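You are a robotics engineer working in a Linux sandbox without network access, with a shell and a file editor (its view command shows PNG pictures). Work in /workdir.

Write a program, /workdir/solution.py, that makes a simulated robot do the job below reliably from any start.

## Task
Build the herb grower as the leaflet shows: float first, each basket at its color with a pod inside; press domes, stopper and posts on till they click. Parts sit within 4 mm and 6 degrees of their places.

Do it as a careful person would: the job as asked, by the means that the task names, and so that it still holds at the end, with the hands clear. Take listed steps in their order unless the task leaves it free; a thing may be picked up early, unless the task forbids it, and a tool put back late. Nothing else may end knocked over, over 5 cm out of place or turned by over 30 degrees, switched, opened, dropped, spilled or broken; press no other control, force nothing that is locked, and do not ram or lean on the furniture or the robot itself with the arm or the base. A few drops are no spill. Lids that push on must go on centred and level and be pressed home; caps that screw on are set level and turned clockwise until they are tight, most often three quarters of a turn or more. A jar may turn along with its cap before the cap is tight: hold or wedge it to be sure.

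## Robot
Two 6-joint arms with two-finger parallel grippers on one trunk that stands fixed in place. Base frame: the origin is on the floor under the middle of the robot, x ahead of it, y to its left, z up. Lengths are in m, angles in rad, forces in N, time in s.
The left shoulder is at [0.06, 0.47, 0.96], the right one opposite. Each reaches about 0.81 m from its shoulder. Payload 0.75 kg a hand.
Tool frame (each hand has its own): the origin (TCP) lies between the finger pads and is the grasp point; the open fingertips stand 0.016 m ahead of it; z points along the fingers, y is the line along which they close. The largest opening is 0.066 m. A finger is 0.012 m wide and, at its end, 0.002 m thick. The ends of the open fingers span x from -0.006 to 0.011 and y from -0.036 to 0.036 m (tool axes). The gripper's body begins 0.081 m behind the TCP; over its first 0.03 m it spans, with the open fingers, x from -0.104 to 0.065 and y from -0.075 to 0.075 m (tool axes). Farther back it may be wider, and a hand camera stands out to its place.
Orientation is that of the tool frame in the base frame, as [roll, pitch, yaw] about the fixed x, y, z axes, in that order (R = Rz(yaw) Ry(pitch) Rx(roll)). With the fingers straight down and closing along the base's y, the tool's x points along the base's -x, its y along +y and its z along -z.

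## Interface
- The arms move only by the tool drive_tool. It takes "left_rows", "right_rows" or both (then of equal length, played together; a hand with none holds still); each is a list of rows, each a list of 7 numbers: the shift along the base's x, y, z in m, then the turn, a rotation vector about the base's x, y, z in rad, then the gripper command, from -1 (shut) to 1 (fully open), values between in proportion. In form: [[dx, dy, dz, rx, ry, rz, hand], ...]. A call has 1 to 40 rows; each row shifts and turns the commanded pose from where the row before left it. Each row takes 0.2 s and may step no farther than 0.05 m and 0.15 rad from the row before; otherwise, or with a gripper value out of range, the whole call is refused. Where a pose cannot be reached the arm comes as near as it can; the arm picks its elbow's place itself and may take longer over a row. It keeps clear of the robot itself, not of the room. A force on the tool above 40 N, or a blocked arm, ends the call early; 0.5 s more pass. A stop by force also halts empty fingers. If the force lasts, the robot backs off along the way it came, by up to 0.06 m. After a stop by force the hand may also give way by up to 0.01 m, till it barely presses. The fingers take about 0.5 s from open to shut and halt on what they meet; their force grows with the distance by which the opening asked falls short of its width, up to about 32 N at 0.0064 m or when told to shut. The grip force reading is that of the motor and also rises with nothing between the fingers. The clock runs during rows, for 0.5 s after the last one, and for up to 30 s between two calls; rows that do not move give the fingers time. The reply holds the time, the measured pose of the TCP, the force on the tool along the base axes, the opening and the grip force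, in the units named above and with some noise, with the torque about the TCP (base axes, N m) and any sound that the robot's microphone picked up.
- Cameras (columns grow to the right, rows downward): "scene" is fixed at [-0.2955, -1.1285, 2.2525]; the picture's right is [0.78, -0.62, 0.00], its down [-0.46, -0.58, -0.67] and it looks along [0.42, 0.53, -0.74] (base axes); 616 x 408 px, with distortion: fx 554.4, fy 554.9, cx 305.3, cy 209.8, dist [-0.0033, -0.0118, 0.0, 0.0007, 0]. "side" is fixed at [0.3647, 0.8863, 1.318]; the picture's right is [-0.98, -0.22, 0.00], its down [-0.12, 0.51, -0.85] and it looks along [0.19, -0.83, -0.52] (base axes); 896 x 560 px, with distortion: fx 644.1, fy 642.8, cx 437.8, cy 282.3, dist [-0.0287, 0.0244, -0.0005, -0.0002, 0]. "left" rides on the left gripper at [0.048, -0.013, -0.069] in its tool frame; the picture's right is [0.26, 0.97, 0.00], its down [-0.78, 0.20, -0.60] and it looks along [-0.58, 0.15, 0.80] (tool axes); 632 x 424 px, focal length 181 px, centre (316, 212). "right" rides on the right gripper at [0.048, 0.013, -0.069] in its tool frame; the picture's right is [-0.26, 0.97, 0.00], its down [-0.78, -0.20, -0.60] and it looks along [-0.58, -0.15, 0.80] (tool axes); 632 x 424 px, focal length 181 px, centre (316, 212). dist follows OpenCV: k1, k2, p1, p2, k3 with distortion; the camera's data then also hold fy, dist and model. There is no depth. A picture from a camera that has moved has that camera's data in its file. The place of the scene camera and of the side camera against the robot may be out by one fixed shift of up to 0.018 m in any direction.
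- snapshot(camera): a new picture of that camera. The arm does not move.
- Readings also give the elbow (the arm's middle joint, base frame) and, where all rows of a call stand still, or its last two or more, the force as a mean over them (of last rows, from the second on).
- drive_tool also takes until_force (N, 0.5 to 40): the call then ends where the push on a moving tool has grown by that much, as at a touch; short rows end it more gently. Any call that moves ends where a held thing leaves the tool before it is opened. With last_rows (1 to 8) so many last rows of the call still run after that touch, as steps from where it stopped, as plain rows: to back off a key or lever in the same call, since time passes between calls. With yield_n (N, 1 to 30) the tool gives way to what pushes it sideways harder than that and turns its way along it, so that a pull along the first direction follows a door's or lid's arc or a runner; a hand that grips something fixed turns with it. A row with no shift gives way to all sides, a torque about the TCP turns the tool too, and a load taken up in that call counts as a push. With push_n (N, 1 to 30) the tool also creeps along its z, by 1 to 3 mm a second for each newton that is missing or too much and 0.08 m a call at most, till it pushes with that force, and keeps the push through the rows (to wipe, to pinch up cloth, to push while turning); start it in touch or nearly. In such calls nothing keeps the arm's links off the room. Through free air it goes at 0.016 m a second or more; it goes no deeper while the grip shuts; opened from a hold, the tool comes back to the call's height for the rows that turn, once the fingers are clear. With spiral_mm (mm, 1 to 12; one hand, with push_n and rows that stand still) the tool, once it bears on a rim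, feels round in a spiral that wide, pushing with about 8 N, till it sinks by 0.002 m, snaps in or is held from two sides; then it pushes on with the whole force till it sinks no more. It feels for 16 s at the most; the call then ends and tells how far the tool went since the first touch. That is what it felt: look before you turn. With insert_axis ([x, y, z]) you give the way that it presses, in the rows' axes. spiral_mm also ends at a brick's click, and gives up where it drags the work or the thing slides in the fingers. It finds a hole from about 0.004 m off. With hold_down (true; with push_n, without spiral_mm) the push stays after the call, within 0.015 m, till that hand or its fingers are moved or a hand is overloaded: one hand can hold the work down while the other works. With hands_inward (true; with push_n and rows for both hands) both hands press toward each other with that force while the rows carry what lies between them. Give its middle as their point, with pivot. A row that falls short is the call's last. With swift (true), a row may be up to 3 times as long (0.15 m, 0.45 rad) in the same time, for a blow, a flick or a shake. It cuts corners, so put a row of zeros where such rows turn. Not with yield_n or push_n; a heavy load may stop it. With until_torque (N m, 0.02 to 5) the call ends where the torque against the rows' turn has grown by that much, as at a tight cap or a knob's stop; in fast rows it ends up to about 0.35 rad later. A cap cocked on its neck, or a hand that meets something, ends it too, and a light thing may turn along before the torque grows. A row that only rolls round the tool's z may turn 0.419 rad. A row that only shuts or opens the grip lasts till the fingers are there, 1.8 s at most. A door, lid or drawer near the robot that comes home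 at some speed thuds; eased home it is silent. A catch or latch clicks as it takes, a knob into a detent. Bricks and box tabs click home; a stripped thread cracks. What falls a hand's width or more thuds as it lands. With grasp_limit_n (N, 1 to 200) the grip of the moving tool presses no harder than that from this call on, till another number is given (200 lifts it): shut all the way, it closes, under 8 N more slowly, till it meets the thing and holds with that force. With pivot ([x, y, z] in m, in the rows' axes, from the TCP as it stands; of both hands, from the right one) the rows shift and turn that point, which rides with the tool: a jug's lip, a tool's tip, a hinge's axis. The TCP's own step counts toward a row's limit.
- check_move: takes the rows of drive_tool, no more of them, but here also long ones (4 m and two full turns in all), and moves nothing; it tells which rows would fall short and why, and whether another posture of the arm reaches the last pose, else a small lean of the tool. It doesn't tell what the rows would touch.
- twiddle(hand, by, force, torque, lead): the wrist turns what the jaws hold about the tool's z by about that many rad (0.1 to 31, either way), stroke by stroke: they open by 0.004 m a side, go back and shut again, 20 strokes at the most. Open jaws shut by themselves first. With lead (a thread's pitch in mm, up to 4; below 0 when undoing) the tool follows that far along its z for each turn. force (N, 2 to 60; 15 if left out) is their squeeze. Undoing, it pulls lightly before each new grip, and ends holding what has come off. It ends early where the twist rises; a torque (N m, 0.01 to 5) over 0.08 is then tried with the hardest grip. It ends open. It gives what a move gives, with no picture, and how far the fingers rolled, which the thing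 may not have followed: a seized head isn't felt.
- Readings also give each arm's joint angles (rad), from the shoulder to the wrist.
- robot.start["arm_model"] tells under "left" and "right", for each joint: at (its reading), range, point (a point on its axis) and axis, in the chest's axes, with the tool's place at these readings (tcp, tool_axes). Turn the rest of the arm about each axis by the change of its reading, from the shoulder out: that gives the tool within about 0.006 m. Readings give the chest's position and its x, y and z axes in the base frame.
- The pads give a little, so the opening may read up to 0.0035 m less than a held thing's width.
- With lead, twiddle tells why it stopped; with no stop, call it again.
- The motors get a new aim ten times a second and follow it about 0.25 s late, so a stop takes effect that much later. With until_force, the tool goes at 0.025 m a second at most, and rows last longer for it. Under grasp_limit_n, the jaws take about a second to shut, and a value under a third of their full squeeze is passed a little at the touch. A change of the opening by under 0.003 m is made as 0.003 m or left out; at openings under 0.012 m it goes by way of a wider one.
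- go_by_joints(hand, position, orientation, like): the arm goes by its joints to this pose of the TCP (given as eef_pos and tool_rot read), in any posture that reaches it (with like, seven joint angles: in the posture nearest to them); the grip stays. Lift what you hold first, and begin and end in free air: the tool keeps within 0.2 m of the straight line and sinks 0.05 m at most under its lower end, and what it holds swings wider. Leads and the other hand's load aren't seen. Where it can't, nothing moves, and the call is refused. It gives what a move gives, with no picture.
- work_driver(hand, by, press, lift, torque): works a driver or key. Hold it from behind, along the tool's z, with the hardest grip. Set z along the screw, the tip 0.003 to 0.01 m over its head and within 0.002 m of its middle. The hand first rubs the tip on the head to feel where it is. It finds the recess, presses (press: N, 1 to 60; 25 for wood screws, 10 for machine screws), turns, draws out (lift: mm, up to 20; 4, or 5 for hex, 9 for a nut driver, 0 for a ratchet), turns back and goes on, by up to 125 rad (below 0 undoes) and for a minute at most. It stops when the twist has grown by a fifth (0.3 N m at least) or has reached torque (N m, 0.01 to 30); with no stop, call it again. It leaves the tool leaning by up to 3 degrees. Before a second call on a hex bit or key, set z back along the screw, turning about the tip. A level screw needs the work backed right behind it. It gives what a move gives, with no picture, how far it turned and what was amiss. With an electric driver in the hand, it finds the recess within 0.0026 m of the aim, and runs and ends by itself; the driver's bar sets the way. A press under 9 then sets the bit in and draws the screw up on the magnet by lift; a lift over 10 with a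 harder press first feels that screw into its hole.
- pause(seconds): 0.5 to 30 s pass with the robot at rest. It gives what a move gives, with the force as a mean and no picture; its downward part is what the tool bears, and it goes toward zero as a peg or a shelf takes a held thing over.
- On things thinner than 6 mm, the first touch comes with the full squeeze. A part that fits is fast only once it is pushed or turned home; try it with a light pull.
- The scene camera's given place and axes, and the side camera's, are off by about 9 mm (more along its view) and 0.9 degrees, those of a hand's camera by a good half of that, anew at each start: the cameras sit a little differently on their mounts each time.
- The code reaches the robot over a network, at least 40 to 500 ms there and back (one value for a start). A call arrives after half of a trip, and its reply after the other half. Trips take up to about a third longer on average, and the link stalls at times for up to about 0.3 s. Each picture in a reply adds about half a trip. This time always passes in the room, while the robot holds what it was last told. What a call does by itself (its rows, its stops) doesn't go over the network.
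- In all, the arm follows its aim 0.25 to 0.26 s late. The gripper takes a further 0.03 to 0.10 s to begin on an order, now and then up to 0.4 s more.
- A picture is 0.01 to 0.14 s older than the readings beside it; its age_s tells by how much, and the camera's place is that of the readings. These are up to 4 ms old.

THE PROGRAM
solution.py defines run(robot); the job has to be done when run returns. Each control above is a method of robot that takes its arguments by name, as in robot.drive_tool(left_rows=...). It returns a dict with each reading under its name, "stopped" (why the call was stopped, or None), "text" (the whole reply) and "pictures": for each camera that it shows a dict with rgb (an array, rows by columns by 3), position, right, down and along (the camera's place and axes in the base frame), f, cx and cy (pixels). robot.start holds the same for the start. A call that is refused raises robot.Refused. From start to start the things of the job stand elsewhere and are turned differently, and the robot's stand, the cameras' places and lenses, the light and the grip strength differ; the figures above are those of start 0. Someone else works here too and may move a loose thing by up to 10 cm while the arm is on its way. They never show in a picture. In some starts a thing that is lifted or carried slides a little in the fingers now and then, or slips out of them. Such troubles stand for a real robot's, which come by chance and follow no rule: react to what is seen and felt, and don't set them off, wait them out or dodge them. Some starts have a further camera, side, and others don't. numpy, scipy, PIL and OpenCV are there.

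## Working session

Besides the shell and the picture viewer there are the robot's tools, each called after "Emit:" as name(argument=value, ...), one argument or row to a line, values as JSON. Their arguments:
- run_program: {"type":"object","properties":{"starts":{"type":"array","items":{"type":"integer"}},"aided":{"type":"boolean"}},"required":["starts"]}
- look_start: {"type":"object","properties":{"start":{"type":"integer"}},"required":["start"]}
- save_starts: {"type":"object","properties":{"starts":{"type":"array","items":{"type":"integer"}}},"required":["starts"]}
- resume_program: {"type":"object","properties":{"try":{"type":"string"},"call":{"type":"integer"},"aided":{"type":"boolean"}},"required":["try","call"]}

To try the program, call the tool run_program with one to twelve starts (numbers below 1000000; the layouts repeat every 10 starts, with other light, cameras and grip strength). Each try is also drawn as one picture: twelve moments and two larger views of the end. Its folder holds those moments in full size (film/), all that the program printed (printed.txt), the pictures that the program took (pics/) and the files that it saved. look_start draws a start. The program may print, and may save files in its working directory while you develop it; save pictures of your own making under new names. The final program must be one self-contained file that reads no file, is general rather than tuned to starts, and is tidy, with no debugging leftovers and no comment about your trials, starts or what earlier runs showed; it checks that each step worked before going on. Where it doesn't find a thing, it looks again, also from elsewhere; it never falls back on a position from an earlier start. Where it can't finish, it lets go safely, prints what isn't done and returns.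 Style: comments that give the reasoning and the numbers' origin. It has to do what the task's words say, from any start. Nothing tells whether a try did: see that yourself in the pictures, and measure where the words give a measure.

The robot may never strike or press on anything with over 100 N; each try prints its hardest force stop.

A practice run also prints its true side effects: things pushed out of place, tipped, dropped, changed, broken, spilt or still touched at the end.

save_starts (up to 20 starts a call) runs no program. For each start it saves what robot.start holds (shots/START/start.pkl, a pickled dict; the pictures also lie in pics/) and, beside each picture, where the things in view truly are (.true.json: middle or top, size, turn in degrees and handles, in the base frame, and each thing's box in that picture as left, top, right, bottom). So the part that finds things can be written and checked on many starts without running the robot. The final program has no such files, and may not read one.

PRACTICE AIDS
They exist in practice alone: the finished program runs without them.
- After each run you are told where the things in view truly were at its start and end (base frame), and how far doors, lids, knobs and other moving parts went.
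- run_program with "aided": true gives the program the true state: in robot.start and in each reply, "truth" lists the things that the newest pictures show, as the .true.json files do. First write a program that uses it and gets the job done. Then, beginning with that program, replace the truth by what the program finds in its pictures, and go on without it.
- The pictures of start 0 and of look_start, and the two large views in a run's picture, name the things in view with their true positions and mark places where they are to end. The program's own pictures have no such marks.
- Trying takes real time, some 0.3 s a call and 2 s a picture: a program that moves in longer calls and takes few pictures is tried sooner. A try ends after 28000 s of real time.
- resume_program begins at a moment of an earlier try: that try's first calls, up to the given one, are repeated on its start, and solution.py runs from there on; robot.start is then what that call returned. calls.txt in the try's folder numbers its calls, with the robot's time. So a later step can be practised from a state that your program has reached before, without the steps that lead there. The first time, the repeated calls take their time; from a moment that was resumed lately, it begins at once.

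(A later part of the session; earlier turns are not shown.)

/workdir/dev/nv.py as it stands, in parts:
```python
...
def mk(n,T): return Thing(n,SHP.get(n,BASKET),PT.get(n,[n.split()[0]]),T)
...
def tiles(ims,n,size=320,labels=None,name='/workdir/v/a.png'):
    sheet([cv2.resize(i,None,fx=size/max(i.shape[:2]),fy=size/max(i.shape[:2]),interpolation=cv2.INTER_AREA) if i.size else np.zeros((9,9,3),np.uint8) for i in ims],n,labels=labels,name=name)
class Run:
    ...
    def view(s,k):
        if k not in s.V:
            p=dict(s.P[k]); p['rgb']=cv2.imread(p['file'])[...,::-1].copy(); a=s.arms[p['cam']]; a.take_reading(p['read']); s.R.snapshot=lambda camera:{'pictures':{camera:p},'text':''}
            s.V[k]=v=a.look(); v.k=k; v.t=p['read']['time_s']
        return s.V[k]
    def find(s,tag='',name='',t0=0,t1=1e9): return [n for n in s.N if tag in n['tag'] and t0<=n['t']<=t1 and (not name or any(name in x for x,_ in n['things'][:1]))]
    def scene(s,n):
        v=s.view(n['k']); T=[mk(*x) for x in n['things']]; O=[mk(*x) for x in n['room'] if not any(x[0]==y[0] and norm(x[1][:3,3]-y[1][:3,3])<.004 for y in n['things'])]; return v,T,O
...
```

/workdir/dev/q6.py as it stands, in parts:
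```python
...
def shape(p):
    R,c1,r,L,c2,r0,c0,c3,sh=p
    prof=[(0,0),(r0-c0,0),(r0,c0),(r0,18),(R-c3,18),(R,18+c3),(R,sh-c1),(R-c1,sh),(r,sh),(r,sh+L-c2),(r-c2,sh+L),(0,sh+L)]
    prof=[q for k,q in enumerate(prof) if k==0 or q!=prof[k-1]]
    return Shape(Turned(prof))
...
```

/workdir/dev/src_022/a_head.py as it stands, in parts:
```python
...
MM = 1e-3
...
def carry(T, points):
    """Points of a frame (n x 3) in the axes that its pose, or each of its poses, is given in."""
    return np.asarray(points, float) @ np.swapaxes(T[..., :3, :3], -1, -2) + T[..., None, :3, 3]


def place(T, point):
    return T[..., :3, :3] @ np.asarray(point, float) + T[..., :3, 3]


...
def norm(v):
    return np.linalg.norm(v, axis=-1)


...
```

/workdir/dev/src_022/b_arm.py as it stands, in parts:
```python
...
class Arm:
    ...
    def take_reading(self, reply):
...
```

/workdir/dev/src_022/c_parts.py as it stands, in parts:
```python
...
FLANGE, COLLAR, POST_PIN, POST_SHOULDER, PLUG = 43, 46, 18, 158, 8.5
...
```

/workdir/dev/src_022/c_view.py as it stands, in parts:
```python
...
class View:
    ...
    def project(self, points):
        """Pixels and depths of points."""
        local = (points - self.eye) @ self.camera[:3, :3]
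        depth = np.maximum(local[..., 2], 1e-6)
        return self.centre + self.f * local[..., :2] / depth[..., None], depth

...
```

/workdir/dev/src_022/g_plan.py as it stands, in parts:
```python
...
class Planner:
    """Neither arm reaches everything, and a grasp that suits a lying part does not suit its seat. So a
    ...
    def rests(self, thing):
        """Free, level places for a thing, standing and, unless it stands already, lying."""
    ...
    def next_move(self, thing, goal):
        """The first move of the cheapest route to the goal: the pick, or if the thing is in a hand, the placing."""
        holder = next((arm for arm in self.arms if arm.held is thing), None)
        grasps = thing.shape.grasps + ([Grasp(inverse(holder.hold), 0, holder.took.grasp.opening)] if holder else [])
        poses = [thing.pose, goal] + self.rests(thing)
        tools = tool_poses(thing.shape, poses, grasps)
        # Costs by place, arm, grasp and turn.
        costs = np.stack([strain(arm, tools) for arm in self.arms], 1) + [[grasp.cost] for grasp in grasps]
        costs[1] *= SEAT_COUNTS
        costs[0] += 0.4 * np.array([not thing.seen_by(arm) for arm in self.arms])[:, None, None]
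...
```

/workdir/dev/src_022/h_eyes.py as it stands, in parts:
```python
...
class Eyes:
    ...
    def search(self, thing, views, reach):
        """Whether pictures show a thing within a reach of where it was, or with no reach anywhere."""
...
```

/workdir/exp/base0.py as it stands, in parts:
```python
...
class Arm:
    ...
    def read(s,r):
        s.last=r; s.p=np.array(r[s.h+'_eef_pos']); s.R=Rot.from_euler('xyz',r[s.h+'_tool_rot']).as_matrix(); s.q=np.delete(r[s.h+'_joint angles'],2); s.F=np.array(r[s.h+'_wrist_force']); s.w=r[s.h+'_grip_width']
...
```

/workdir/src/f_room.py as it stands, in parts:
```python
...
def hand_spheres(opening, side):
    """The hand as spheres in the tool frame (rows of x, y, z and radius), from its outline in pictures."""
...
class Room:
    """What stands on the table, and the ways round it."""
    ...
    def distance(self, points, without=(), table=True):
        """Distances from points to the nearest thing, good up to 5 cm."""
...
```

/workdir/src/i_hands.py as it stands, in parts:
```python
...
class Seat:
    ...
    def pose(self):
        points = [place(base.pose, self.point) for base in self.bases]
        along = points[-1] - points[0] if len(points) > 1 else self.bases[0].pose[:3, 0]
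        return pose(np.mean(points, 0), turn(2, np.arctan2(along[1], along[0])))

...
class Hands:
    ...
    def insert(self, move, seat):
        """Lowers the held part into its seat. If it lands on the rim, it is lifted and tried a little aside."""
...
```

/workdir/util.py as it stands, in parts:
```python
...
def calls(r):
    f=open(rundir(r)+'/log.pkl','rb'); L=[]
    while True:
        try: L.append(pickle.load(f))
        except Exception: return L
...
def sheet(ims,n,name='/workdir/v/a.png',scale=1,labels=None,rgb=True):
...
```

```bash
cd /workdir && awk '$1>=1590 && $1<=1790' runs/023_start401/out.txt | grep -v '!' | grep -vE 'inspect|hover|held' | cut -c1-130 | head -50; python - <<'EOF'
import sys; sys.path.insert(0,'/workdir'); import util, numpy as np
L=util.calls('/workdir/runs/023_start401'); last={}
for nm,kw,rep in L:
    t=rep.get('time_s')
    for x in rep.get('truth') or []:
        if 'trough' in x['name']:
            v=(tuple(np.round(np.array(x['centre'])*1000).astype(int)),x['yaw'])
            if last.get('t')!=v and (t>300 or t<1): print(t,v)
            last['t']=v
EOF
sed -n 1,40p dev/nv.py
```

```text
1599 locate dome 0.54 0.46 lean 0.0 [426.8 -87.5 756. ] [-0.2 -0.3 -0.1]
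1599 confirm stopper 0.9 0.78 [ 0.3 -0.2 -0.2] [0. 0. 0.]
1599 pick dome left 8.42
1603 confirm dome 0.62 1 [ 0.2 -0.1  0.1] [0.  0.  0.1]
1609 down [-2.3  4.6 -4.9 10.6  4.7  1. ] tilt 45.0
1612 down [ 0.3  2.4 -1.1  1.1  3.9  5.1] tilt 45.0
1614 down [ 0.7  2.2 -1.3 -0.9 -0.5  4.5] tilt 45.0
1617 down [ 0.4  2.4 -2.3  3.   1.5  2.4] tilt 45.0
1620 down [ 0.8  2.7 -2.2  1.8  4.3 12.6] tilt 45.0
1623 down [ 1.4  3.7 -2.7  6.1  0.6 10.9] tilt 45.0
1627 TROUBLE the fingers did not close well on the dome
1639 locate dome 0.51 0.61 lean 0.0 [426.7 -87.3 756.3] [-0.3  0.3  0.2]
1639 confirm stopper 0.89 0.76 [ 0.4  0.2 -0.2] [0.  0.  0.1]
1639 pick dome left 8.61
1643 confirm dome 0.58 1 [ 0.5  0.  -0.1] [ 0.   0.  -0.3]
1648 down [ 0.6  1.8 -3.1  6.9  1.6  1. ] tilt 45.0
1651 down [ 0.9  1.4 -2.5  0.5  7.3  5. ] tilt 45.0
1654 down [ 1.4  1.7 -1.4  3.6  3.   7. ] tilt 45.0
1656 down [ 1.9  1.4 -1.3  1.6 -0.5  1.2] tilt 45.0
1659 down [ 2.3  1.3  0.5 -7.2  1.6  7.2] tilt 45.0
1662 down [ 2.8  1.5  0.5 -1.7 -2.4  5.1] tilt 45.0
1665 down [ 3.1  1.3  0.5 -2.  -1.5  4.4] tilt 45.0
1667 down [ 0.8  1.8 -1.8  6.2  0.3  4.4] tilt 45.0
1669 shut dome 40.0 41.0 33.6 [ 0.7  1.9 -2.1  7.6  0.1  3. ]
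1671 in hand dome 0 0.42 0.51 first 0.42 0.51 [1.  0.1 0.6] [-0.6 -0.3  0.5] w 40.0
1671 picked dome askew False False -1.0 0.42
1671 place dome left False 2.85
1686 in hand dome 0 0.65 0.42 first 0.65 0.42 [0.6 0.4 0.1] [-1.3 -1.7  1.4] w 39.8
1690 lower 3.0 4.32 [ 2.4 -0.2  4.3  1.4 -5.6  2.3] [-7.1, 0.6, 5.0]
1691 lower -2.5 1.2 [ 1.5  0.3  1.2  0.8 -8.5 -5.3] [2.5, 1.0, 7.5]
1691 set down [ 1.5  0.3  1.2  0.8 -8.5 -5.3] [506.  392.  748.4]
1697 confirm dome 0.47 1 [-0.8 -0.7  0.2] [0.  0.  0.4]
1697   [167] set down
1697 pick dome left 1.2
1705 locate dome 0.51 0.69 lean 0.0 [508.7 392.1 766.3] [2.  0.5 1. ]
1705 pick dome left 0.8
1710 confirm dome 0.53 1 [-0.2  0.2  0. ] [ 0.   0.  -0.3]
1717 down [-0.3  0.1  0.9  3.5  2.3  2.2] tilt 0.0
1719 shut dome 40.1 41.0 32.7 [-0.6  0.4  0.8  7.5  3.7  2.9]
1721 in hand dome 0 0.64 0.33 first 0.64 0.33 [ 0.5  0.3 -0. ] [1.2 0.1 0.1] w 40.1
1721 picked dome askew False False -0.9 0.64
1721 place dome left True 0.8
1729 in hand dome 0 0.63 0.34 first 0.63 0.34 [ 0.5  0.6 -0.3] [ 0.7 -0.1 -0.1] w 40.1
1729 confirm deck 0.46 1 [-0.   6.7  2.6] [-0.1  0.1  0.2]
1729   [172] work gone
1729 TROUBLE the trough is not where it was
1740 locate deck 0.92 0.5 lean 0.79 [477.3  87.9 810.2] [-0.3 -1.4 -1.2]
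1740 place dome left True 0.8
1746 in hand dome 0 0.57 0.4 first 0.57 0.4 [ 0.2  0.3 -0. ] [0.5 0.  0.1] w 40.1
1746 confirm deck 0.92 1 [-0.4  1.4  0.1] [-0.2 -0.1  0.1]
0.0 ((np.int64(497), np.int64(65), np.int64(773)), -37.0)
393.4 ((np.int64(475), np.int64(89), np.int64(773)), -97.0)
# note viewer / replay: N=Run('008_start39'); N.view(k) = View of picture k; N.show([note numbers])
import sys,os,pickle,time
sys.path.insert(0,'/workdir/dev'); sys.path.insert(0,'/workdir')
import util; from util import sheet
from core import load,FakeRobot
exec(load('a_head','b_arm','c_shape','c_parts','c_view','d_calib','e_fit','e_find','f_room','g_plan','h_eyes','i_hands'))
np.set_printoptions(precision=1,suppress=True,linewidth=200)
def say(*a): print(*[round(float(x),2) if isinstance(x,(float,np.floating)) else x for x in a])
def note(*a): pass
SHP={'trough':TROUGH,'deck':DECK,'lamp bar':LAMP,'float':FLOAT,'stopper':STOPPER,'pod':POD,'dome':DOME,'post':POST,'small tray':SMALL_TRAY,'large tray':LARGE_TRAY,'leaflet':LEAFLET}
PT={'trough':['white'],'deck':['bamboo'],'lamp bar':['white'],'float':['cork','orange'],'stopper':['blue'],'pod':['peat'],'dome':['clear'],'post':[],'small tray':['grey','clear'],'large tray':['grey','clear','bamboo'],'leaflet':['white']}
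TN={'stoneware trough':'trough','level float':'float','planting deck':'deck','peat pod':'pod','humidity dome':'dome'}
def mk(n,T): return Thing(n,SHP.get(n,BASKET),PT.get(n,[n.split()[0]]),T)
def draw(v,things,others=(),k=3,box=None):
    im=cv2.resize(v.rgb,None,fx=k,fy=k,interpolation=cv2.INTER_CUBIC); im=(255*(im/255.)**.8).astype(np.uint8)
    cs,_=cv2.findContours(cv2.resize(v.clear,None,fx=k,fy=k,interpolation=0),cv2.RETR_LIST,1); cv2.drawContours(im,cs,-1,(255,0,255),1)
    for t in things:
        p,n=v.edges(t,[*things,*others])
        if len(p)==0: continue
        uv=v.project(p)[0]; off,sure,sc=v.steps_near(p,n,1)
        for a,o,s in zip(uv,off,sure): cv2.circle(im,tuple(np.int32((a+.5)*k*8-4)),10,(0,255,0) if abs(o)<1 and s>.5 else (255,255,0) if s>.5 else (0,200,255),-1,cv2.LINE_AA,3)
    if box is not None:
        t=things[0] if box is True or isinstance(box,(int,float)) else box; m=8 if box is True or not isinstance(box,(int,float)) else box
        uv=v.project(carry(t.pose,t.shape.skin))[0]; lo=np.clip(uv.min(0)-m,0,[600,400]).astype(int)*k; hi=np.clip(uv.max(0)+m,20,[632,424]).astype(int)*k; im=im[lo[1]:hi[1],lo[0]:hi[0]]
    return im
def tiles(ims,n,size=320,labels=None,name='/workdir/v/a.png'):
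    sheet([cv2.resize(i,None,fx=size/max(i.shape[:2]),fy=size/max(i.shape[:2]),interpolation=cv2.INTER_AREA) if i.size else np.zeros((9,9,3),np.uint8) for i in ims],n,labels=labels,name=name)
class Run:
    def __init__(s,d):
        s.d=d if '/' in d else '/workdir/runs/'+d; s.L=util.calls(s.d); s.P=util.pics(s.d,load=False); s.R=FakeRobot(s.L[0][2]); s.arms={h:Arm(s.R,h) for h in('left','right')}; s.N=[]; s.V={}
        if os.path.exists(s.d+'/notes.pkl'):
            f=open(s.d+'/notes.pkl','rb')
            while True:
                try: s.N.append(pickle.load(f))
                except Exception: break
        for h,a in s.arms.items(): a.camera_shifts=[]
        for n in s.N:
            c=[k for k in range(max(0,n['pic']-25),min(n['pic']+1,len(s.P)))]
            n['k']=min(c,key=lambda k:np.abs(np.delete(s.P[k]['read'][s.P[k]['cam']+'_joint angles'],2)-n['read']).max()-1e-4*k); a=s.arms[s.P[n['k']]['cam']]; a.errors=n['errors']; a.paints=n['paints'] if 'paints' in n else np.float32(np.array(list(PAINTS.values()))+np.r_[n['white'],0,0,0])
    def view(s,k):
```

```bash
cd /workdir/dev && sed -n 40,70p nv.py && python - <<'EOF'
from nv import *
r=Run('023_start401')
ims=[]
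for k in (139,140,155):
    n=r.N[k] if k<len(r.N) else None
    v=r.view(n['k']); ims.append(cv2.resize(v.rgb,None,fx=1.2,fy=1.2))
tiles(ims,2,size=700)
EOF
```

```text
    def view(s,k):
        if k not in s.V:
            p=dict(s.P[k]); p['rgb']=cv2.imread(p['file'])[...,::-1].copy(); a=s.arms[p['cam']]; a.take_reading(p['read']); s.R.snapshot=lambda camera:{'pictures':{camera:p},'text':''}
            s.V[k]=v=a.look(); v.k=k; v.t=p['read']['time_s']
        return s.V[k]
    def find(s,tag='',name='',t0=0,t1=1e9): return [n for n in s.N if tag in n['tag'] and t0<=n['t']<=t1 and (not name or any(name in x for x,_ in n['things'][:1]))]
    def scene(s,n):
        v=s.view(n['k']); T=[mk(*x) for x in n['things']]; O=[mk(*x) for x in n['room'] if not any(x[0]==y[0] and norm(x[1][:3,3]-y[1][:3,3])<.004 for y in n['things'])]; return v,T,O
    def pic(s,n,box=None):
        v,T,O=s.scene(n); return draw(v,T,O,box=box)
    def truth(s,k,name):
        return [t for t in s.P[k]['truth'] or [] if name.split()[0] in t['name']]
def show(items,n=4,size=380,box=None):
    tiles([r.pic(x,box) for r,x in items],n,size,[f"{r.d[-2:]} t{x['t']:.0f} k{x['k']} {x['tag']}" for r,x in items])
def tname(n): return {'trough':'stoneware trough','float':'level float','deck':'planting deck','pod':'peat pod','dome':'humidity dome'}.get(n,n.replace(' basket',' seed basket'))
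def nearest_truth(L,t):
    c=[x for x in L or [] if x['name']==tname(t.name)]
    return min(c,key=lambda x:norm(t.middle-x['centre'])) if c else None
def tcentre(t): return t.middle-(.003+.001)*t.pose[:3,2]*(t.shape is DECK)-.001*t.pose[:3,2]*(t.shape in(TROUGH,LAMP))*0
def gauge(r,arm):
    """rigid map from my frame to the true one, from all close looks of this arm"""
    A=[];B=[]
    for n in r.N:
        if n['tag'] in('inspect','hover','set down','stock') and (r.P[n['k']]['cam']==arm or n['tag']=='stock'):
            for x in (n['things'] if n['tag']!='stock' else n['room']):
                t=mk(*x); tr=nearest_truth(r.P[n['k']]['truth'] if n['tag']!='stock' else r.L[0][2]['truth'],t)
                if tr and tr['tilt']<3 and norm(t.middle-tr['centre'])<.02 and (n['tag']!='stock' or (t.middle[1]>-.05)==(arm=='left')): A.append(tcentre(t)); B.append(tr['centre'])
    A,B=np.array(A),np.array(B); m=A.mean(0); J=np.concatenate([np.tile(np.eye(3),(len(A),1,1)),np.cross(np.eye(3)[None],(A-m)[:,None]).transpose(0,2,1)],2).reshape(-1,6)
    x=np.linalg.solve(J.T@J+np.diag([0,0,0,.05,.05,.003]),J.T@(B-A).ravel()); return nudged(pose(m),x)@pose(-m),np.std((B-A).ravel()-J@x)
def recal(r):
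    import pickle; E=pickle.load(open('/workdir/dev/cal.pkl','rb'))[r.d.split('/')[-1]]
```

View /workdir/v/a.png

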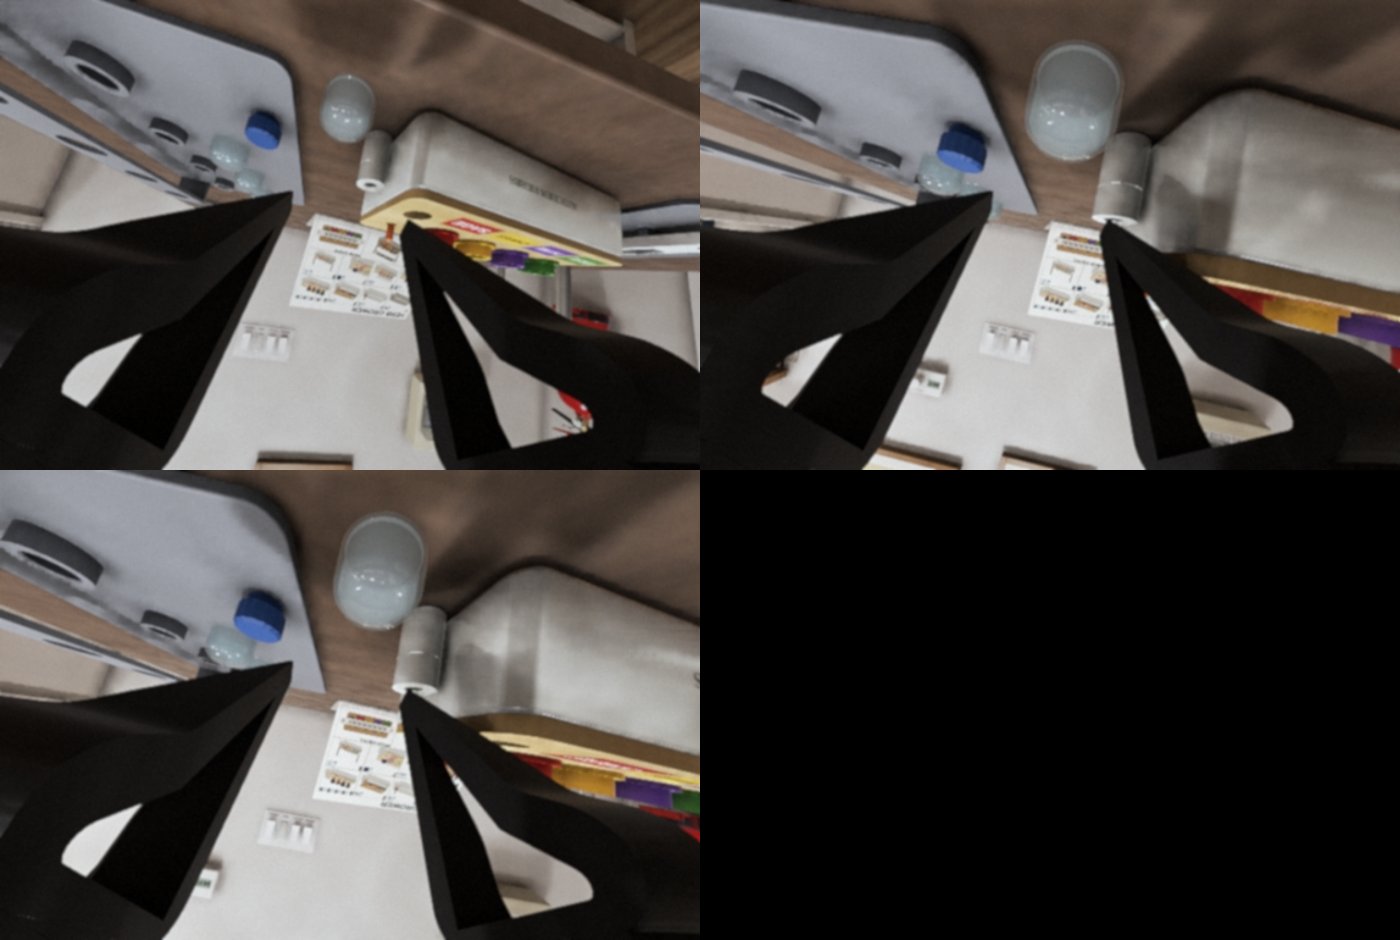

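```bash
cd /workdir && awk '$1>=1290 && $1<=1392' runs/023_start401/out.txt | grep -v '!' | grep -vE 'inspect|hover|held' | cut -c1-130 | tail -24; cd dev; python - <<'EOF'
from nv import *
r=Run('023_start401')
n=r.N[140]; v,T,O=r.scene(n)
room=Room(); room.things=T+O; 
print([ (t.name,(t.pose[:3,3]*1000).round().tolist()) for t in room.things if norm(t.middle-T[0].middle)<.25])
room.table=np.mean([t.pose[2,3] for t in room.things if 'tray' in t.name]); print(room.table)
arm=r.arms['left']
for nm,kw,rep in r.L:
    t=rep.get('time_s',0)
    if nm=='drive_tool' and (1398<t<1406 or 1578<t<1584 or 1646<t<1669) and 'left_rows' in kw:
        arm.take_reading(rep); S=hand_spheres(arm.opening,1); P=carry(arm.tool,S[:,:3])
        out=[]
        for th in room.things:
            d=th.distance(P,0.05)-S[:,3]
            if d.min()<.006: out.append((th.name,round(d.min()*1000,1),(S[d.argmin()]*1000).round().tolist()))
        d=P[:,2]-room.table-S[:,3]
        print(round(t),arm.tcp*1000,round(arm.opening*1000),rep['left_wrist_force'],'table',round(d.min()*1000,1),(S[d.argmin()]*1000).round(),out)
EOF
```

```text
1317   [131] measure
1317 seated? pod [-1.1  0.4  1.5] 1.11 [-0.2 -0.4]
1317 ===== dome on the green basket
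1328 locate dome 0.55 0.83 lean 0.0 [ 459.7 -210.4  766.9] [0.1 2.  1.2]
1328 confirm stopper 0.91 0.91 [-0.   0.   2.7] [ 0.   0.  -0.6]
1328 confirm dome 0.53 1 [-0.3  0.3  1.8] [ 0.   0.  -0.3]
1328 pick dome right 8.48
1334 confirm dome 0.51 1 [-0.   0.4 -0. ] [ 0.   0.  -0.7]
1340 down [0.9 2.  1.2 3.7 0.9 7.1] tilt 0.0
1343 down [0.4 1.2 0.6 1.9 2.1 2.7] tilt 0.0
1345 shut dome 40.0 41.0 33.0 [0.4 1.1 0.6 1.9 2.1 2.7]
1347 in hand dome 0 0.52 0.41 first 0.52 0.41 [ 0.3 -0.   0.2] [-0.2  0.1  0.1] w 40.0
1347 picked dome askew True False -1.0 0.52
1347 place dome right False 8.48
1357 in hand dome 0 0.68 0.73 first 0.68 0.73 [ 0.4 -0.2  0.1] [-0.3  0.3  0.1] w 40.0
1361 lower 3.0 1.9 [-0.5 -0.7  1.9 -1.5  2.6 -0.6] [1.2, 0.5, 4.1]
1362 lower -2.5 1.42 [ 1.   0.6  1.4 -1.6 -3.4  7.8] [-10.3, -11.0, 10.3]
1362 set down [ 1.   0.6  1.4 -1.6 -3.4  7.8] [426.  -88.  740.4]
1368 confirm dome 0.59 1 [1.6 1.  0.1] [-0.  0. -0.]
1368   [137] set down
1368 pick dome left 8.74
1389 locate dome 0.52 0.41 lean 0.0 [427.8 -88.3 755. ] [-0.9 -2.  -2.1]
1389 confirm stopper 0.89 0.85 [-1.3  0.6 -1. ] [0.  0.  0.1]
1389 pick dome left 7.79
[('dome', [427.0, -87.0, 739.0]), ('trough', [478.0, 90.0, 741.0]), ('deck', [478.0, 89.0, 807.0]), ('purple basket', [491.0, 135.0, 773.0]), ('yellow basket', [486.0, 84.0, 773.0]), ('red basket', [479.0, 34.0, 773.0]), ('float', [488.0, -15.0, 753.0]), ('stopper', [469.0, -156.0, 746.0]), ('pod', [478.0, 34.0, 777.0]), ('pod', [491.0, 134.0, 776.0]), ('pod', [486.0, 84.0, 776.0]), ('small tray', [574.0, -254.0, 740.0]), ('dome', [536.0, -210.0, 749.0]), ('dome', [612.0, -209.0, 749.0])]
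0.7404209353037048
1398 [417.3 -85.6 807.8] 52 [-5.7, 17.1, 5.1] table 52.2 [ 6. 27. 15.  1.] []
1401 [415.5 -89.4 764.3] 52 [-2.3, 2.1, 4.8] table 8.5 [ 6. 27. 15.  1.] [('dome', np.float64(0.8), [2.0, 27.0, 15.0, 1.0]), ('trough', np.float64(4.6), [-4.0, 50.0, -49.0, 13.0])]
1402 [415.5 -89.5 764.5] 52 [2.2, -6.9, -3.5] table 8.7 [ 6. 27. 15.  1.] [('dome', np.float64(0.8), [2.0, 27.0, 15.0, 1.0]), ('trough', np.float64(4.6), [-4.0, 50.0, -49.0, 13.0])]
1404 [412.5 -87.7 760.6] 52 [1.2, -5.6, 3.9] table 4.7 [  6. -27.  15.   1.] [('dome', np.float64(1.8), [-1.0, 27.0, 15.0, 1.0]), ('trough', np.float64(6.0), [-4.0, 50.0, -49.0, 13.0])]
1405 [412.2 -87.9 760.5] 52 [-3.3, 6.6, 0.7] table 4.6 [  6. -27.  15.   1.] [('dome', np.float64(1.8), [-1.0, 27.0, 15.0, 1.0]), ('trough', np.float64(6.0), [-4.0, 50.0, -49.0, 13.0])]
1579 [419.2 -89.2 759.9] 52 [-7.1, 16.1, 7.4] table 4.1 [ 6. 27. 15.  1.] [('dome', np.float64(2.3), [6.0, 27.0, 15.0, 1.0]), ('trough', np.float64(3.8), [-4.0, 50.0, -49.0, 13.0])]
1580 [419.7 -89.6 760.8] 52 [-3.5, 11.1, 0.6] table 5.0 [ 6. 27. 15.  1.] [('dome', np.float64(2.1), [6.0, 27.0, 15.0, 1.0]), ('trough', np.float64(3.4), [-4.0, 50.0, -49.0, 13.0])]
1582 [418.3 -88.6 757.6] 52 [5.9, -18.4, -3.9] table 2.0 [ 6. 27. 15.  1.] [('dome', np.float64(2.6), [2.0, 27.0, 15.0, 1.0]), ('trough', np.float64(4.5), [-4.0, 50.0, -49.0, 13.0])]
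1583 [418.1 -89.2 758.3] 52 [-4.4, 10.4, 1.2] table 2.7 [ 6. 27. 15.  1.] [('dome', np.float64(2.3), [2.0, 27.0, 15.0, 1.0]), ('trough', np.float64(4.6), [-4.0, 50.0, -49.0, 13.0])]
1647 [420.  -88.1 760.7] 52 [-7.4, 17.5, 6.5] table 4.4 [ 6. 27. 15.  1.] [('dome', np.float64(3.8), [6.0, 27.0, 15.0, 1.0]), ('trough', np.float64(2.7), [-4.0, 50.0, -49.0, 13.0]), ('deck', np.float64(5.9), [-4.0, 50.0, -49.0, 13.0])]
1648 [420.1 -88.2 761.1] 52 [4.6, -14.0, -4.4] table 4.7 [ 6. 27. 15.  1.] [('dome', np.float64(3.8), [2.0, 27.0, 15.0, 1.0]), ('trough', np.float64(2.7), [-4.0, 50.0, -49.0, 13.0]), ('deck', np.float64(5.7), [-4.0, 50.0, -49.0, 13.0])]
1650 [420.1 -87.7 760.2] 52 [2.4, -8.2, 1.5] table 3.9 [  6. -27.  15.   1.] [('dome', np.float64(4.3), [2.0, 27.0, 15.0, 1.0]), ('trough', np.float64(2.4), [-4.0, 50.0, -49.0, 13.0]), ('deck', np.float64(5.9), [-4.0, 50.0, -49.0, 13.0])]
1651 [419.8 -87.8 760.5] 52 [6.3, -17.6, -4.6] table 4.3 [  6. -27.  15.   1.] [('dome', np.float64(4.1), [2.0, 27.0, 12.0, 2.0]), ('trough', np.float64(2.9), [-4.0, 50.0, -49.0, 13.0]), ('deck', np.float64(5.7), [-4.0, 50.0, -49.0, 13.0])]
1652 [419.5 -87.9 759.2] 52 [-6.1, 15.3, 5.3] table 2.9 [  6. -27.  15.   1.] [('dome', np.float64(4.1), [2.0, 27.0, 15.0, 1.0]), ('trough', np.float64(2.9), [-4.0, 50.0, -49.0, 13.0])]
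1654 [419.3 -88.1 759.4] 52 [3.3, -12.0, -3.6] table 3.1 [ 6. 27. 15.  1.] [('dome', np.float64(3.8), [2.0, 27.0, 15.0, 1.0]), ('trough', np.float64(3.1), [-4.0, 50.0, -49.0, 13.0])]
1655 [419.3 -88.1 759. ] 52 [-6.4, 16.8, 5.1] table 2.7 [ 6. 27. 15.  1.] [('dome', np.float64(3.9), [2.0, 28.0, 12.0, 2.0]), ('trough', np.float64(3.1), [-4.0, 50.0, -49.0, 13.0])]
1656 [418.9 -87.8 759.3] 52 [-1.3, 4.5, -1.2] table 3.0 [ 6. 27. 15.  1.] [('dome', np.float64(4.1), [2.0, 27.0, 15.0, 1.0]), ('trough', np.float64(3.5), [-4.0, 50.0, -49.0, 13.0])]
1658 [418.6 -87.5 757.4] 52 [-2.2, 4.1, 5.7] table 1.0 [  6. -27.  15.   1.] [('dome', np.float64(4.3), [-2.0, 28.0, 8.0, 2.0]), ('trough', np.float64(3.8), [-4.0, 50.0, -49.0, 13.0])]
1659 [418.5 -87.7 757.5] 52 [-2.7, 8.9, 0.2] table 1.0 [  6. -27.  15.   1.] [('dome', np.float64(4.1), [2.0, 27.0, 15.0, 1.0]), ('trough', np.float64(4.0), [-4.0, 50.0, -49.0, 13.0])]
1660 [418.  -87.9 757.4] 52 [8.9, -26.9, -12.1] table 1.1 [  6. -27.  15.   1.] [('dome', np.float64(3.8), [2.0, 27.0, 15.0, 1.0]), ('trough', np.float64(4.5), [-4.0, 50.0, -49.0, 13.0])]
1662 [418.  -88.  757.5] 52 [5.2, -11.8, -3.6] table 1.2 [  6. -27.  15.   1.] [('dome', np.float64(3.8), [-1.0, 27.0, 15.0, 1.0]), ('trough', np.float64(4.5), [-4.0, 50.0, -49.0, 13.0])]
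1663 [417.7 -87.6 757.5] 52 [-5.3, 12.7, 0.9] table 1.2 [  6. -27.  15.   1.] [('dome', np.float64(4.1), [-1.0, 27.0, 15.0, 1.0]), ('trough', np.float64(4.5), [-4.0, 50.0, -49.0, 13.0])]
1665 [417.7 -87.7 757.5] 52 [4.2, -11.1, -4.2] table 1.2 [  6. -27.  15.   1.] [('dome', np.float64(4.0), [-2.0, 28.0, 8.0, 2.0]), ('trough', np.float64(4.5), [-4.0, 50.0, -49.0, 13.0])]
1666 [419.5 -88.1 759.3] 52 [-4.1, 7.9, 0.3] table 3.0 [ 6. 27. 15.  1.] [('dome', np.float64(3.8), [2.0, 27.0, 15.0, 1.0]), ('trough', np.float64(3.1), [-4.0, 50.0, -49.0, 13.0])]
1667 [419.9 -88.2 759.8] 52 [0.9, -0.7, -1.2] table 3.4 [ 6. 27. 15.  1.] [('dome', np.float64(3.8), [2.0, 27.0, 15.0, 1.0]), ('trough', np.float64(2.7), [-4.0, 50.0, -49.0, 13.0])]
```

```bash
cd /workdir && grep -E 'pull|pinch|locate trough' runs/023_start401/out.txt | cut -c1-140; echo; python - <<'EOF'
import re,glob,collections,numpy as np
# route costs of first picks, by layout
by=collections.defaultdict(list)
for f in sorted(glob.glob('runs/02[0-3]_start*/out.txt')):
    s=int(re.search(r'start(\d+)',f)[1]); c=[float(m[1]) for m in re.finditer(r' pick (?:dome|pod|\w+ basket|stopper) \w+ ([\d.]+)',open(f,errors='ignore').read())]
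    if c: by[s%10].append((s,max([x for x in c if x!=10] or [0])))
for k in sorted(by): print(k,by[k])
EOF
grep -n "WORK_PLACE" src/*.py | head; cat src/a_head.py | sed -n 1,40p
```

```text
101 locate trough 0.64 0.68 lean 1.2 [499.3  65.  774.5] 
138 locate trough 0.76 0.68 lean 0.65 [499.2  65.1 773.9] [0.2 0.8 0.5]
138 pull? worst 5.92 1.97 [-0. 40.  0.  0.  0. 60.]
138 pinch left 2.07 -37.33 [50.2 52.2 62.5]
159 locate trough 0.74 0.83 lean 0.55 [498.9  64.1 773.3] [ 0.  -0.5 -0.1]
159 pull? worst 5.98 2.14 [-20.  20.   0.   0.   0. -60.]
159 pinch left 1.83 45.29 [-97.6 -52.2  62. ]
204 locate trough 0.75 0.72 lean 1.21 [513.  101.5 773.7] [29.1 19.5  0.2]
204 pull? worst 3.79 2.13 [-40. -40.   0.   0.   0. -30.]
204 pinch left 0.84 3.17 [100.2 -52.2  62.5]
245 locate trough 0.67 0.65 lean 1.04 [478.   87.3 773.6] [-9.6 -0.6  0.1]
245 pull? worst 2.08 1.12 [ -0.  -0.   0.   0.   0. -15.]

0 [(350, 5.23), (380, 5.26), (400, 3.69), (410, 5.25)]
1 [(351, 3.42), (381, 3.43), (401, 3.26), (401, 8.74), (411, 6.3), (421, 4.48)]
2 [(352, 8.56), (362, 7.72), (372, 7.75), (382, 7.35), (392, 7.99), (402, 7.33), (412, 7.5)]
3 [(363, 3.37), (403, 2.19), (413, 2.19), (423, 3.59)]
4 [(364, 8.22), (384, 8.26), (394, 8.98), (404, 8.15), (414, 8.43)]
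5 [(355, 4.74), (385, 4.58), (405, 2.75), (415, 4.62)]
6 [(356, 3.87), (386, 5.65), (396, 5.24), (406, 2.15), (416, 5.23)]
7 [(357, 7.55), (387, 7.6), (397, 7.58), (407, 6.85), (417, 7.4)]
8 [(358, 5.25), (408, 4.26), (418, 4.27), (428, 4.5)]
9 [(359, 7.58), (389, 8.95), (409, 3.77), (419, 4.48)]
src/h_eyes.py:14:WORK_PLACE = (0.3, -0.6), (0.88, 0.76)
src/h_eyes.py:151:        area = (spot - reach - thing.shape.radius, spot + reach + thing.shape.radius) if reach else WORK_PLACE
src/j_job.py:73:        return self.eyes.candidates(alike[0], views, *WORK_PLACE, len(alike) + (2 if shape.round else 4))
"""Builds the herb grower: float, deck, baskets, pods, domes, stopper, posts and lamp bar.

Lengths are in metres and angles in radians; a pose is a 4 x 4 matrix in the base frame.
"""
import contextlib
import copy
import functools
import itertools
import re

import cv2
import numpy as np
from scipy.linalg import block_diag
from scipy.ndimage import map_coordinates
from scipy.sparse import coo_matrix
from scipy.sparse.csgraph import connected_components
from scipy.spatial import ConvexHull
from scipy.spatial.transform import Rotation

MM = 1e-3
DEG = np.pi / 180
UP = np.array([0.0, 0.0, 1.0])


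class Trouble(Exception):
    """A step that did not work; the caller looks again and tries once more."""


# ---------------------------------------------------------------- geometry

def turn(axis, angle):
    """Rotation matrices about axis 0, 1 or 2, for an angle or an array of angles."""
    angle = np.asarray(angle, float)
    i, j = (axis + 1) % 3, (axis + 2) % 3
    R = np.zeros(angle.shape + (3, 3))
    R[..., axis, axis] = 1
    R[..., i, i] = R[..., j, j] = np.cos(angle)
    R[..., j, i] = np.sin(angle)
    R[..., i, j] = -R[..., j, i]
    return R
```

```bash
cd /workdir/dev && cat > tedge.py <<'EOF'
from nv import *
ims=[]
for s in (410,411,412,423,414,415,416,417,428,419):
    r=Run(f'023_start{s}'); n=r.find('stock')[0]; O=[mk(*x) for x in n['room']]
    trays=[t for t in O if 'tray' in t.name]; z=np.mean([t.pose[2,3] for t in trays])
    P=np.vstack([carry(t.pose,t.shape.skin)[:,:2] for t in trays]); H=P[ConvexHull(P).vertices]
    X,Y=np.meshgrid(np.arange(.56,.22,-.001),np.arange(.35,-.35,-.001),indexing='ij'); G=np.stack([X,Y,0*X+z],-1).reshape(-1,3)
    L=[]
    for k in range(0,min(n['k']+1,len(r.P))):
        if r.P[k]['cam'] not in('left','right'): continue
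        try: v=r.view(k)
        except Exception as e: continue
        uv,d=v.project(G)[:2]; uv=uv.astype(np.float32).reshape(*X.shape,2)
        im=cv2.remap(v.rgb,uv[...,0],uv[...,1],cv2.INTER_LINEAR).astype(np.float32)
        ok=(cv2.remap(v.clear,uv[...,0],uv[...,1],0)>0)&(np.reshape(d,X.shape)>0.05 if np.ndim(d)==1 else True)
        im[~ok]=np.nan; L.append(im)
    im=np.nan_to_num(np.nanmedian(L,0)).astype(np.uint8).copy()
    px=lambda p:np.int32(np.c_[(.35-p[:,1])*1000,(.56-p[:,0])*1000])
    cv2.polylines(im,[px(H)],True,(0,255,0),1); cv2.polylines(im,[px(H-[.03,0])],True,(255,255,0),1)
    ims.append(im)
sheet(ims,2,labels=[str(i) for i in range(10)],name='/workdir/v/a.png')
EOF
timeout 550 python tedge.py 2>&1 | grep -v Warn | tail -5
```

```text
(no output)
```

View /workdir/v/a.png

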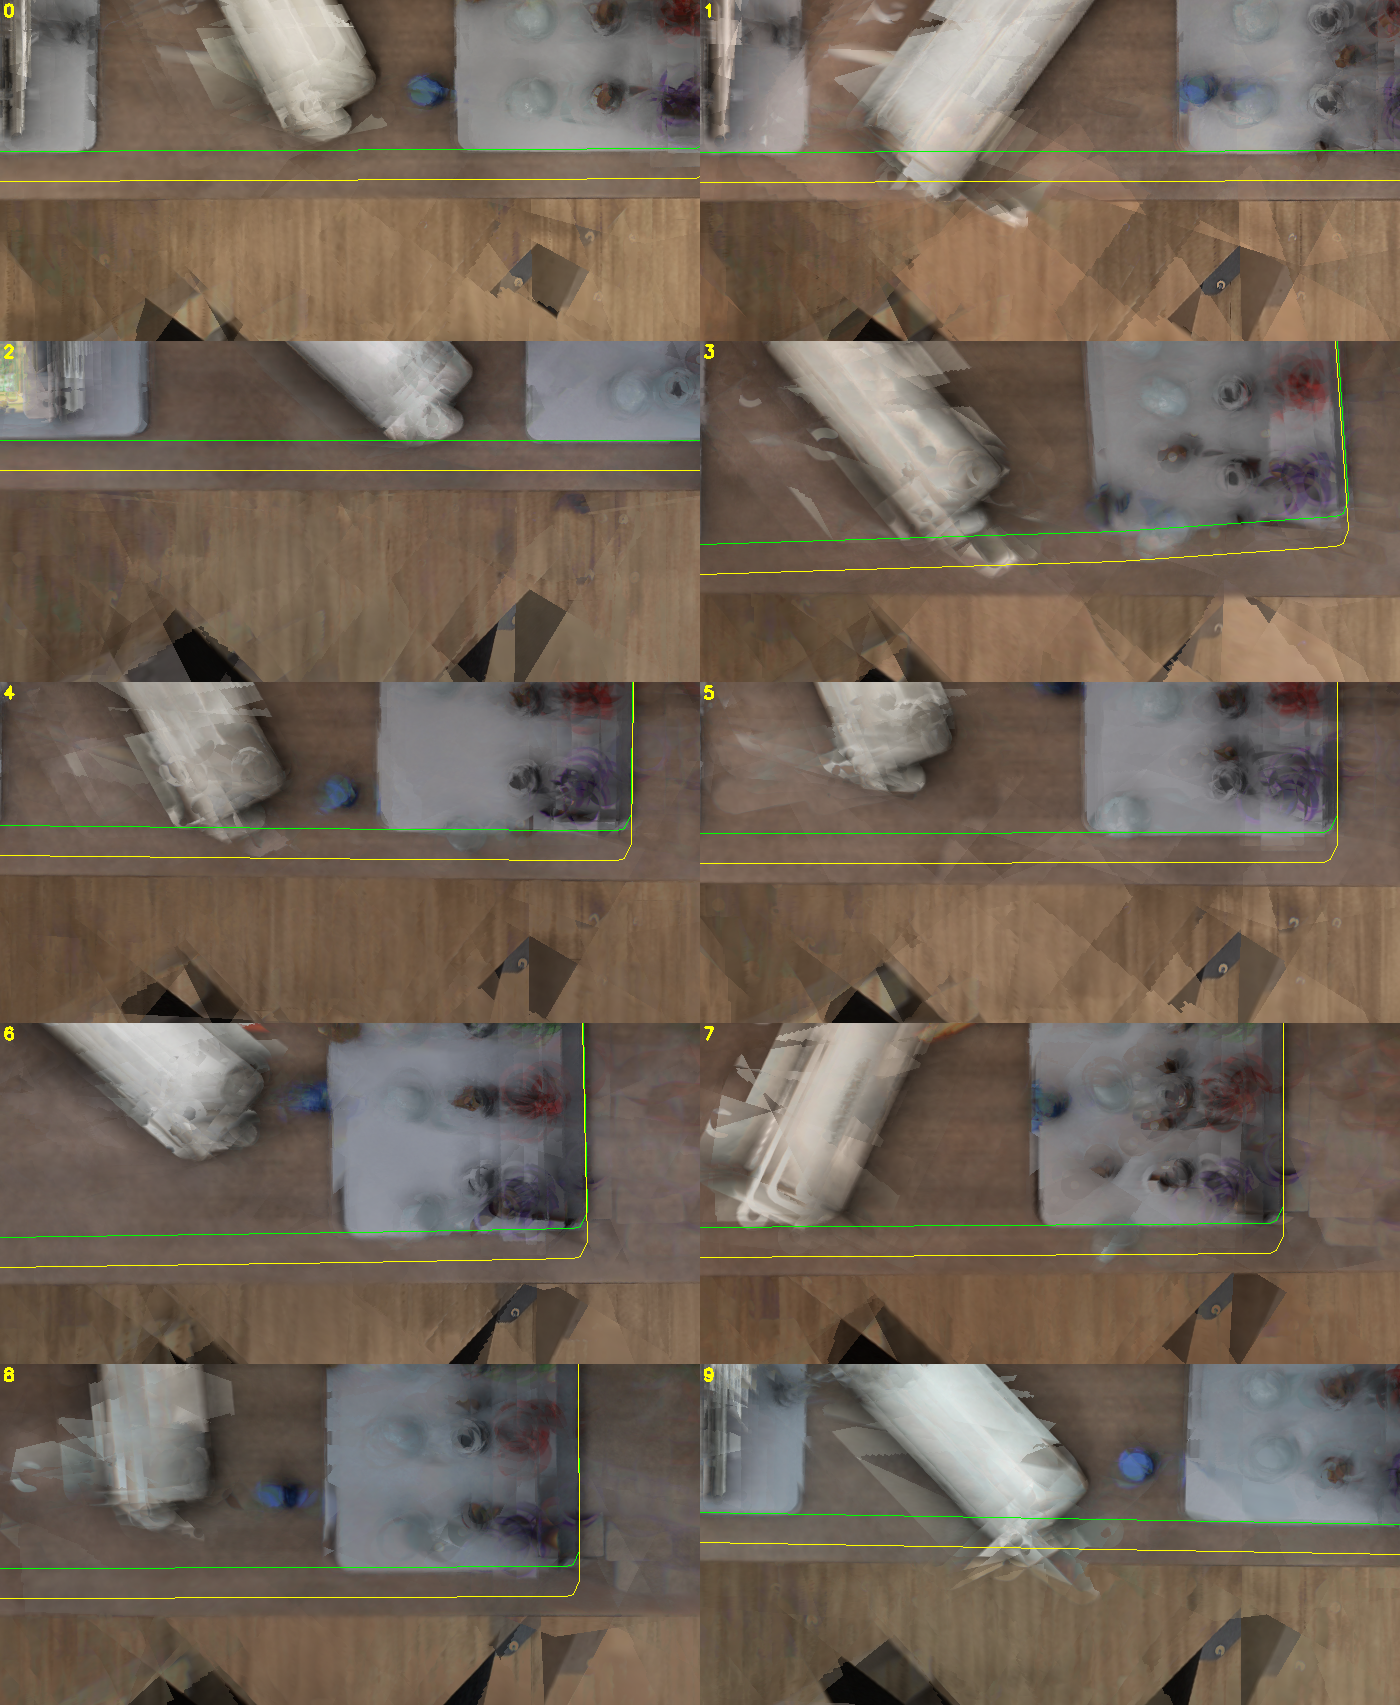

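```bash
cd /workdir/dev && cat > strip.py <<'EOF'
from nv import *
def test(run,t0,t1,name,basket,point):
    r=Run(run); n=r.find('hover',name,t0,t1)[0]; v,T,O=r.scene(n)
    room=Room(); room.things=T+O; room.table=np.mean([t.pose[2,3] for t in room.things if 'tray' in t.name])
    arms=[r.arms['left'],r.arms['right']]; P=Planner(room,arms); th=T[0]
    goal=pose(place([t for t in O if t.name==basket][0].pose,np.array(point)*MM))
    base=Planner.on_table
    for extra in (0,.01,.02,.03):
        P.on_table=lambda p,m:base(P,p,m-extra)
        import builtins; got=[]
        def ch(c,f=globals().setdefault('_ch',cheapest)):
            o=f(c); got.append(o); return o
        globals()['cheapest']=ch
        poses=[th.pose,goal]+P.rests(th); m=P.next_move(th,goal)
        print(run,name,extra,round(m.cost,2),[((poses[n][:2,3]*1000).round().tolist(),'LR'[a],round(np.degrees(np.arccos(-th.shape.grasps[k].pose[2,2])))) for n,a,k in got[-1][0]])
test('023_start401',1330,1340,'dome','green basket',(0,0,COLLAR))
test('023_start401',1000,1317,'pod','green basket',(0,0,29))
test('023_start412',1100,1500,'dome','green basket',(0,0,COLLAR))
test('023_start412',600,1100,'pod','green basket',(0,0,29))
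test('023_start411',1300,1900,'dome','green basket',(0,0,COLLAR))
EOF
timeout 550 python strip.py 2>&1 | tail -25 | cut -c1-220; cd ..; for s in 412 415; do grep -B6 -A3 'pod is not where' runs/023_start$s/out.txt | grep -v '!' | cut -c1-120; done
```

```text
Traceback (most recent call last):
  File "/workdir/dev/strip.py", line 16, in <module>
    test('023_start401',1330,1340,'dome','green basket',(0,0,COLLAR))
    ~~~~^^^^^^^^^^^^^^^^^^^^^^^^^^^^^^^^^^^^^^^^^^^^^^^^^^^^^^^^^^^^^
  File "/workdir/dev/strip.py", line 15, in test
    print(run,name,extra,round(m.cost,2),[((poses[n][:2,3]*1000).round().tolist(),'LR'[a],round(np.degrees(np.arccos(-th.shape.grasps[k].pose[2,2])))) for n,a,k in got[-1][0]])
                                                                                                                                                                    ~~~^^^^
IndexError: list index out of range
1087 confirm dome 0.61 1 [-0.6 -0.3  0.5] [ 0.   0.  -0.5]
1087 confirm dome 0.62 1 [-0.4  0.9  0.9] [ 0.   0.  -0.2]
1087 confirm dome 0.65 1 [-1.7  0.1  1. ] [0.  0.  0.6]
1087 pick pod right 2.77
1093 confirm pod 0.48 0.27 [0.7 0.6 0. ] [0.  0.  0.1]
1093   [122] hover
1093 TROUBLE the pod is not where it was
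1104 locate pod 0.86 0.78 lean 82.88 [ 627.  -294.6  759.2] [ -5.1  24.6 -10.5]
1104   [124] inspect
1104   [124] inspect
1251 locate pod 0.57 0.35 lean 1.3 [426.8  56.7 762.4] [-0.6 -0.3  0.3]
1251   [149] inspect
1251   [149] inspect
1251 pick pod left 0.8
1260 confirm pod 0.13 0.0 [ 0.2  0.7 -0. ] [0.  0.  0.1]
1260   [150] hover
1260 TROUBLE the pod is not where it was
1270   weak pod 0.3 0.3 [472.4  13.2 751.6]
1270   weak pod 0.31 0.28 [474.3  22.9 751.9]
1270   weak pod 0.29 0.21 [474.6  16.6 754. ]
```

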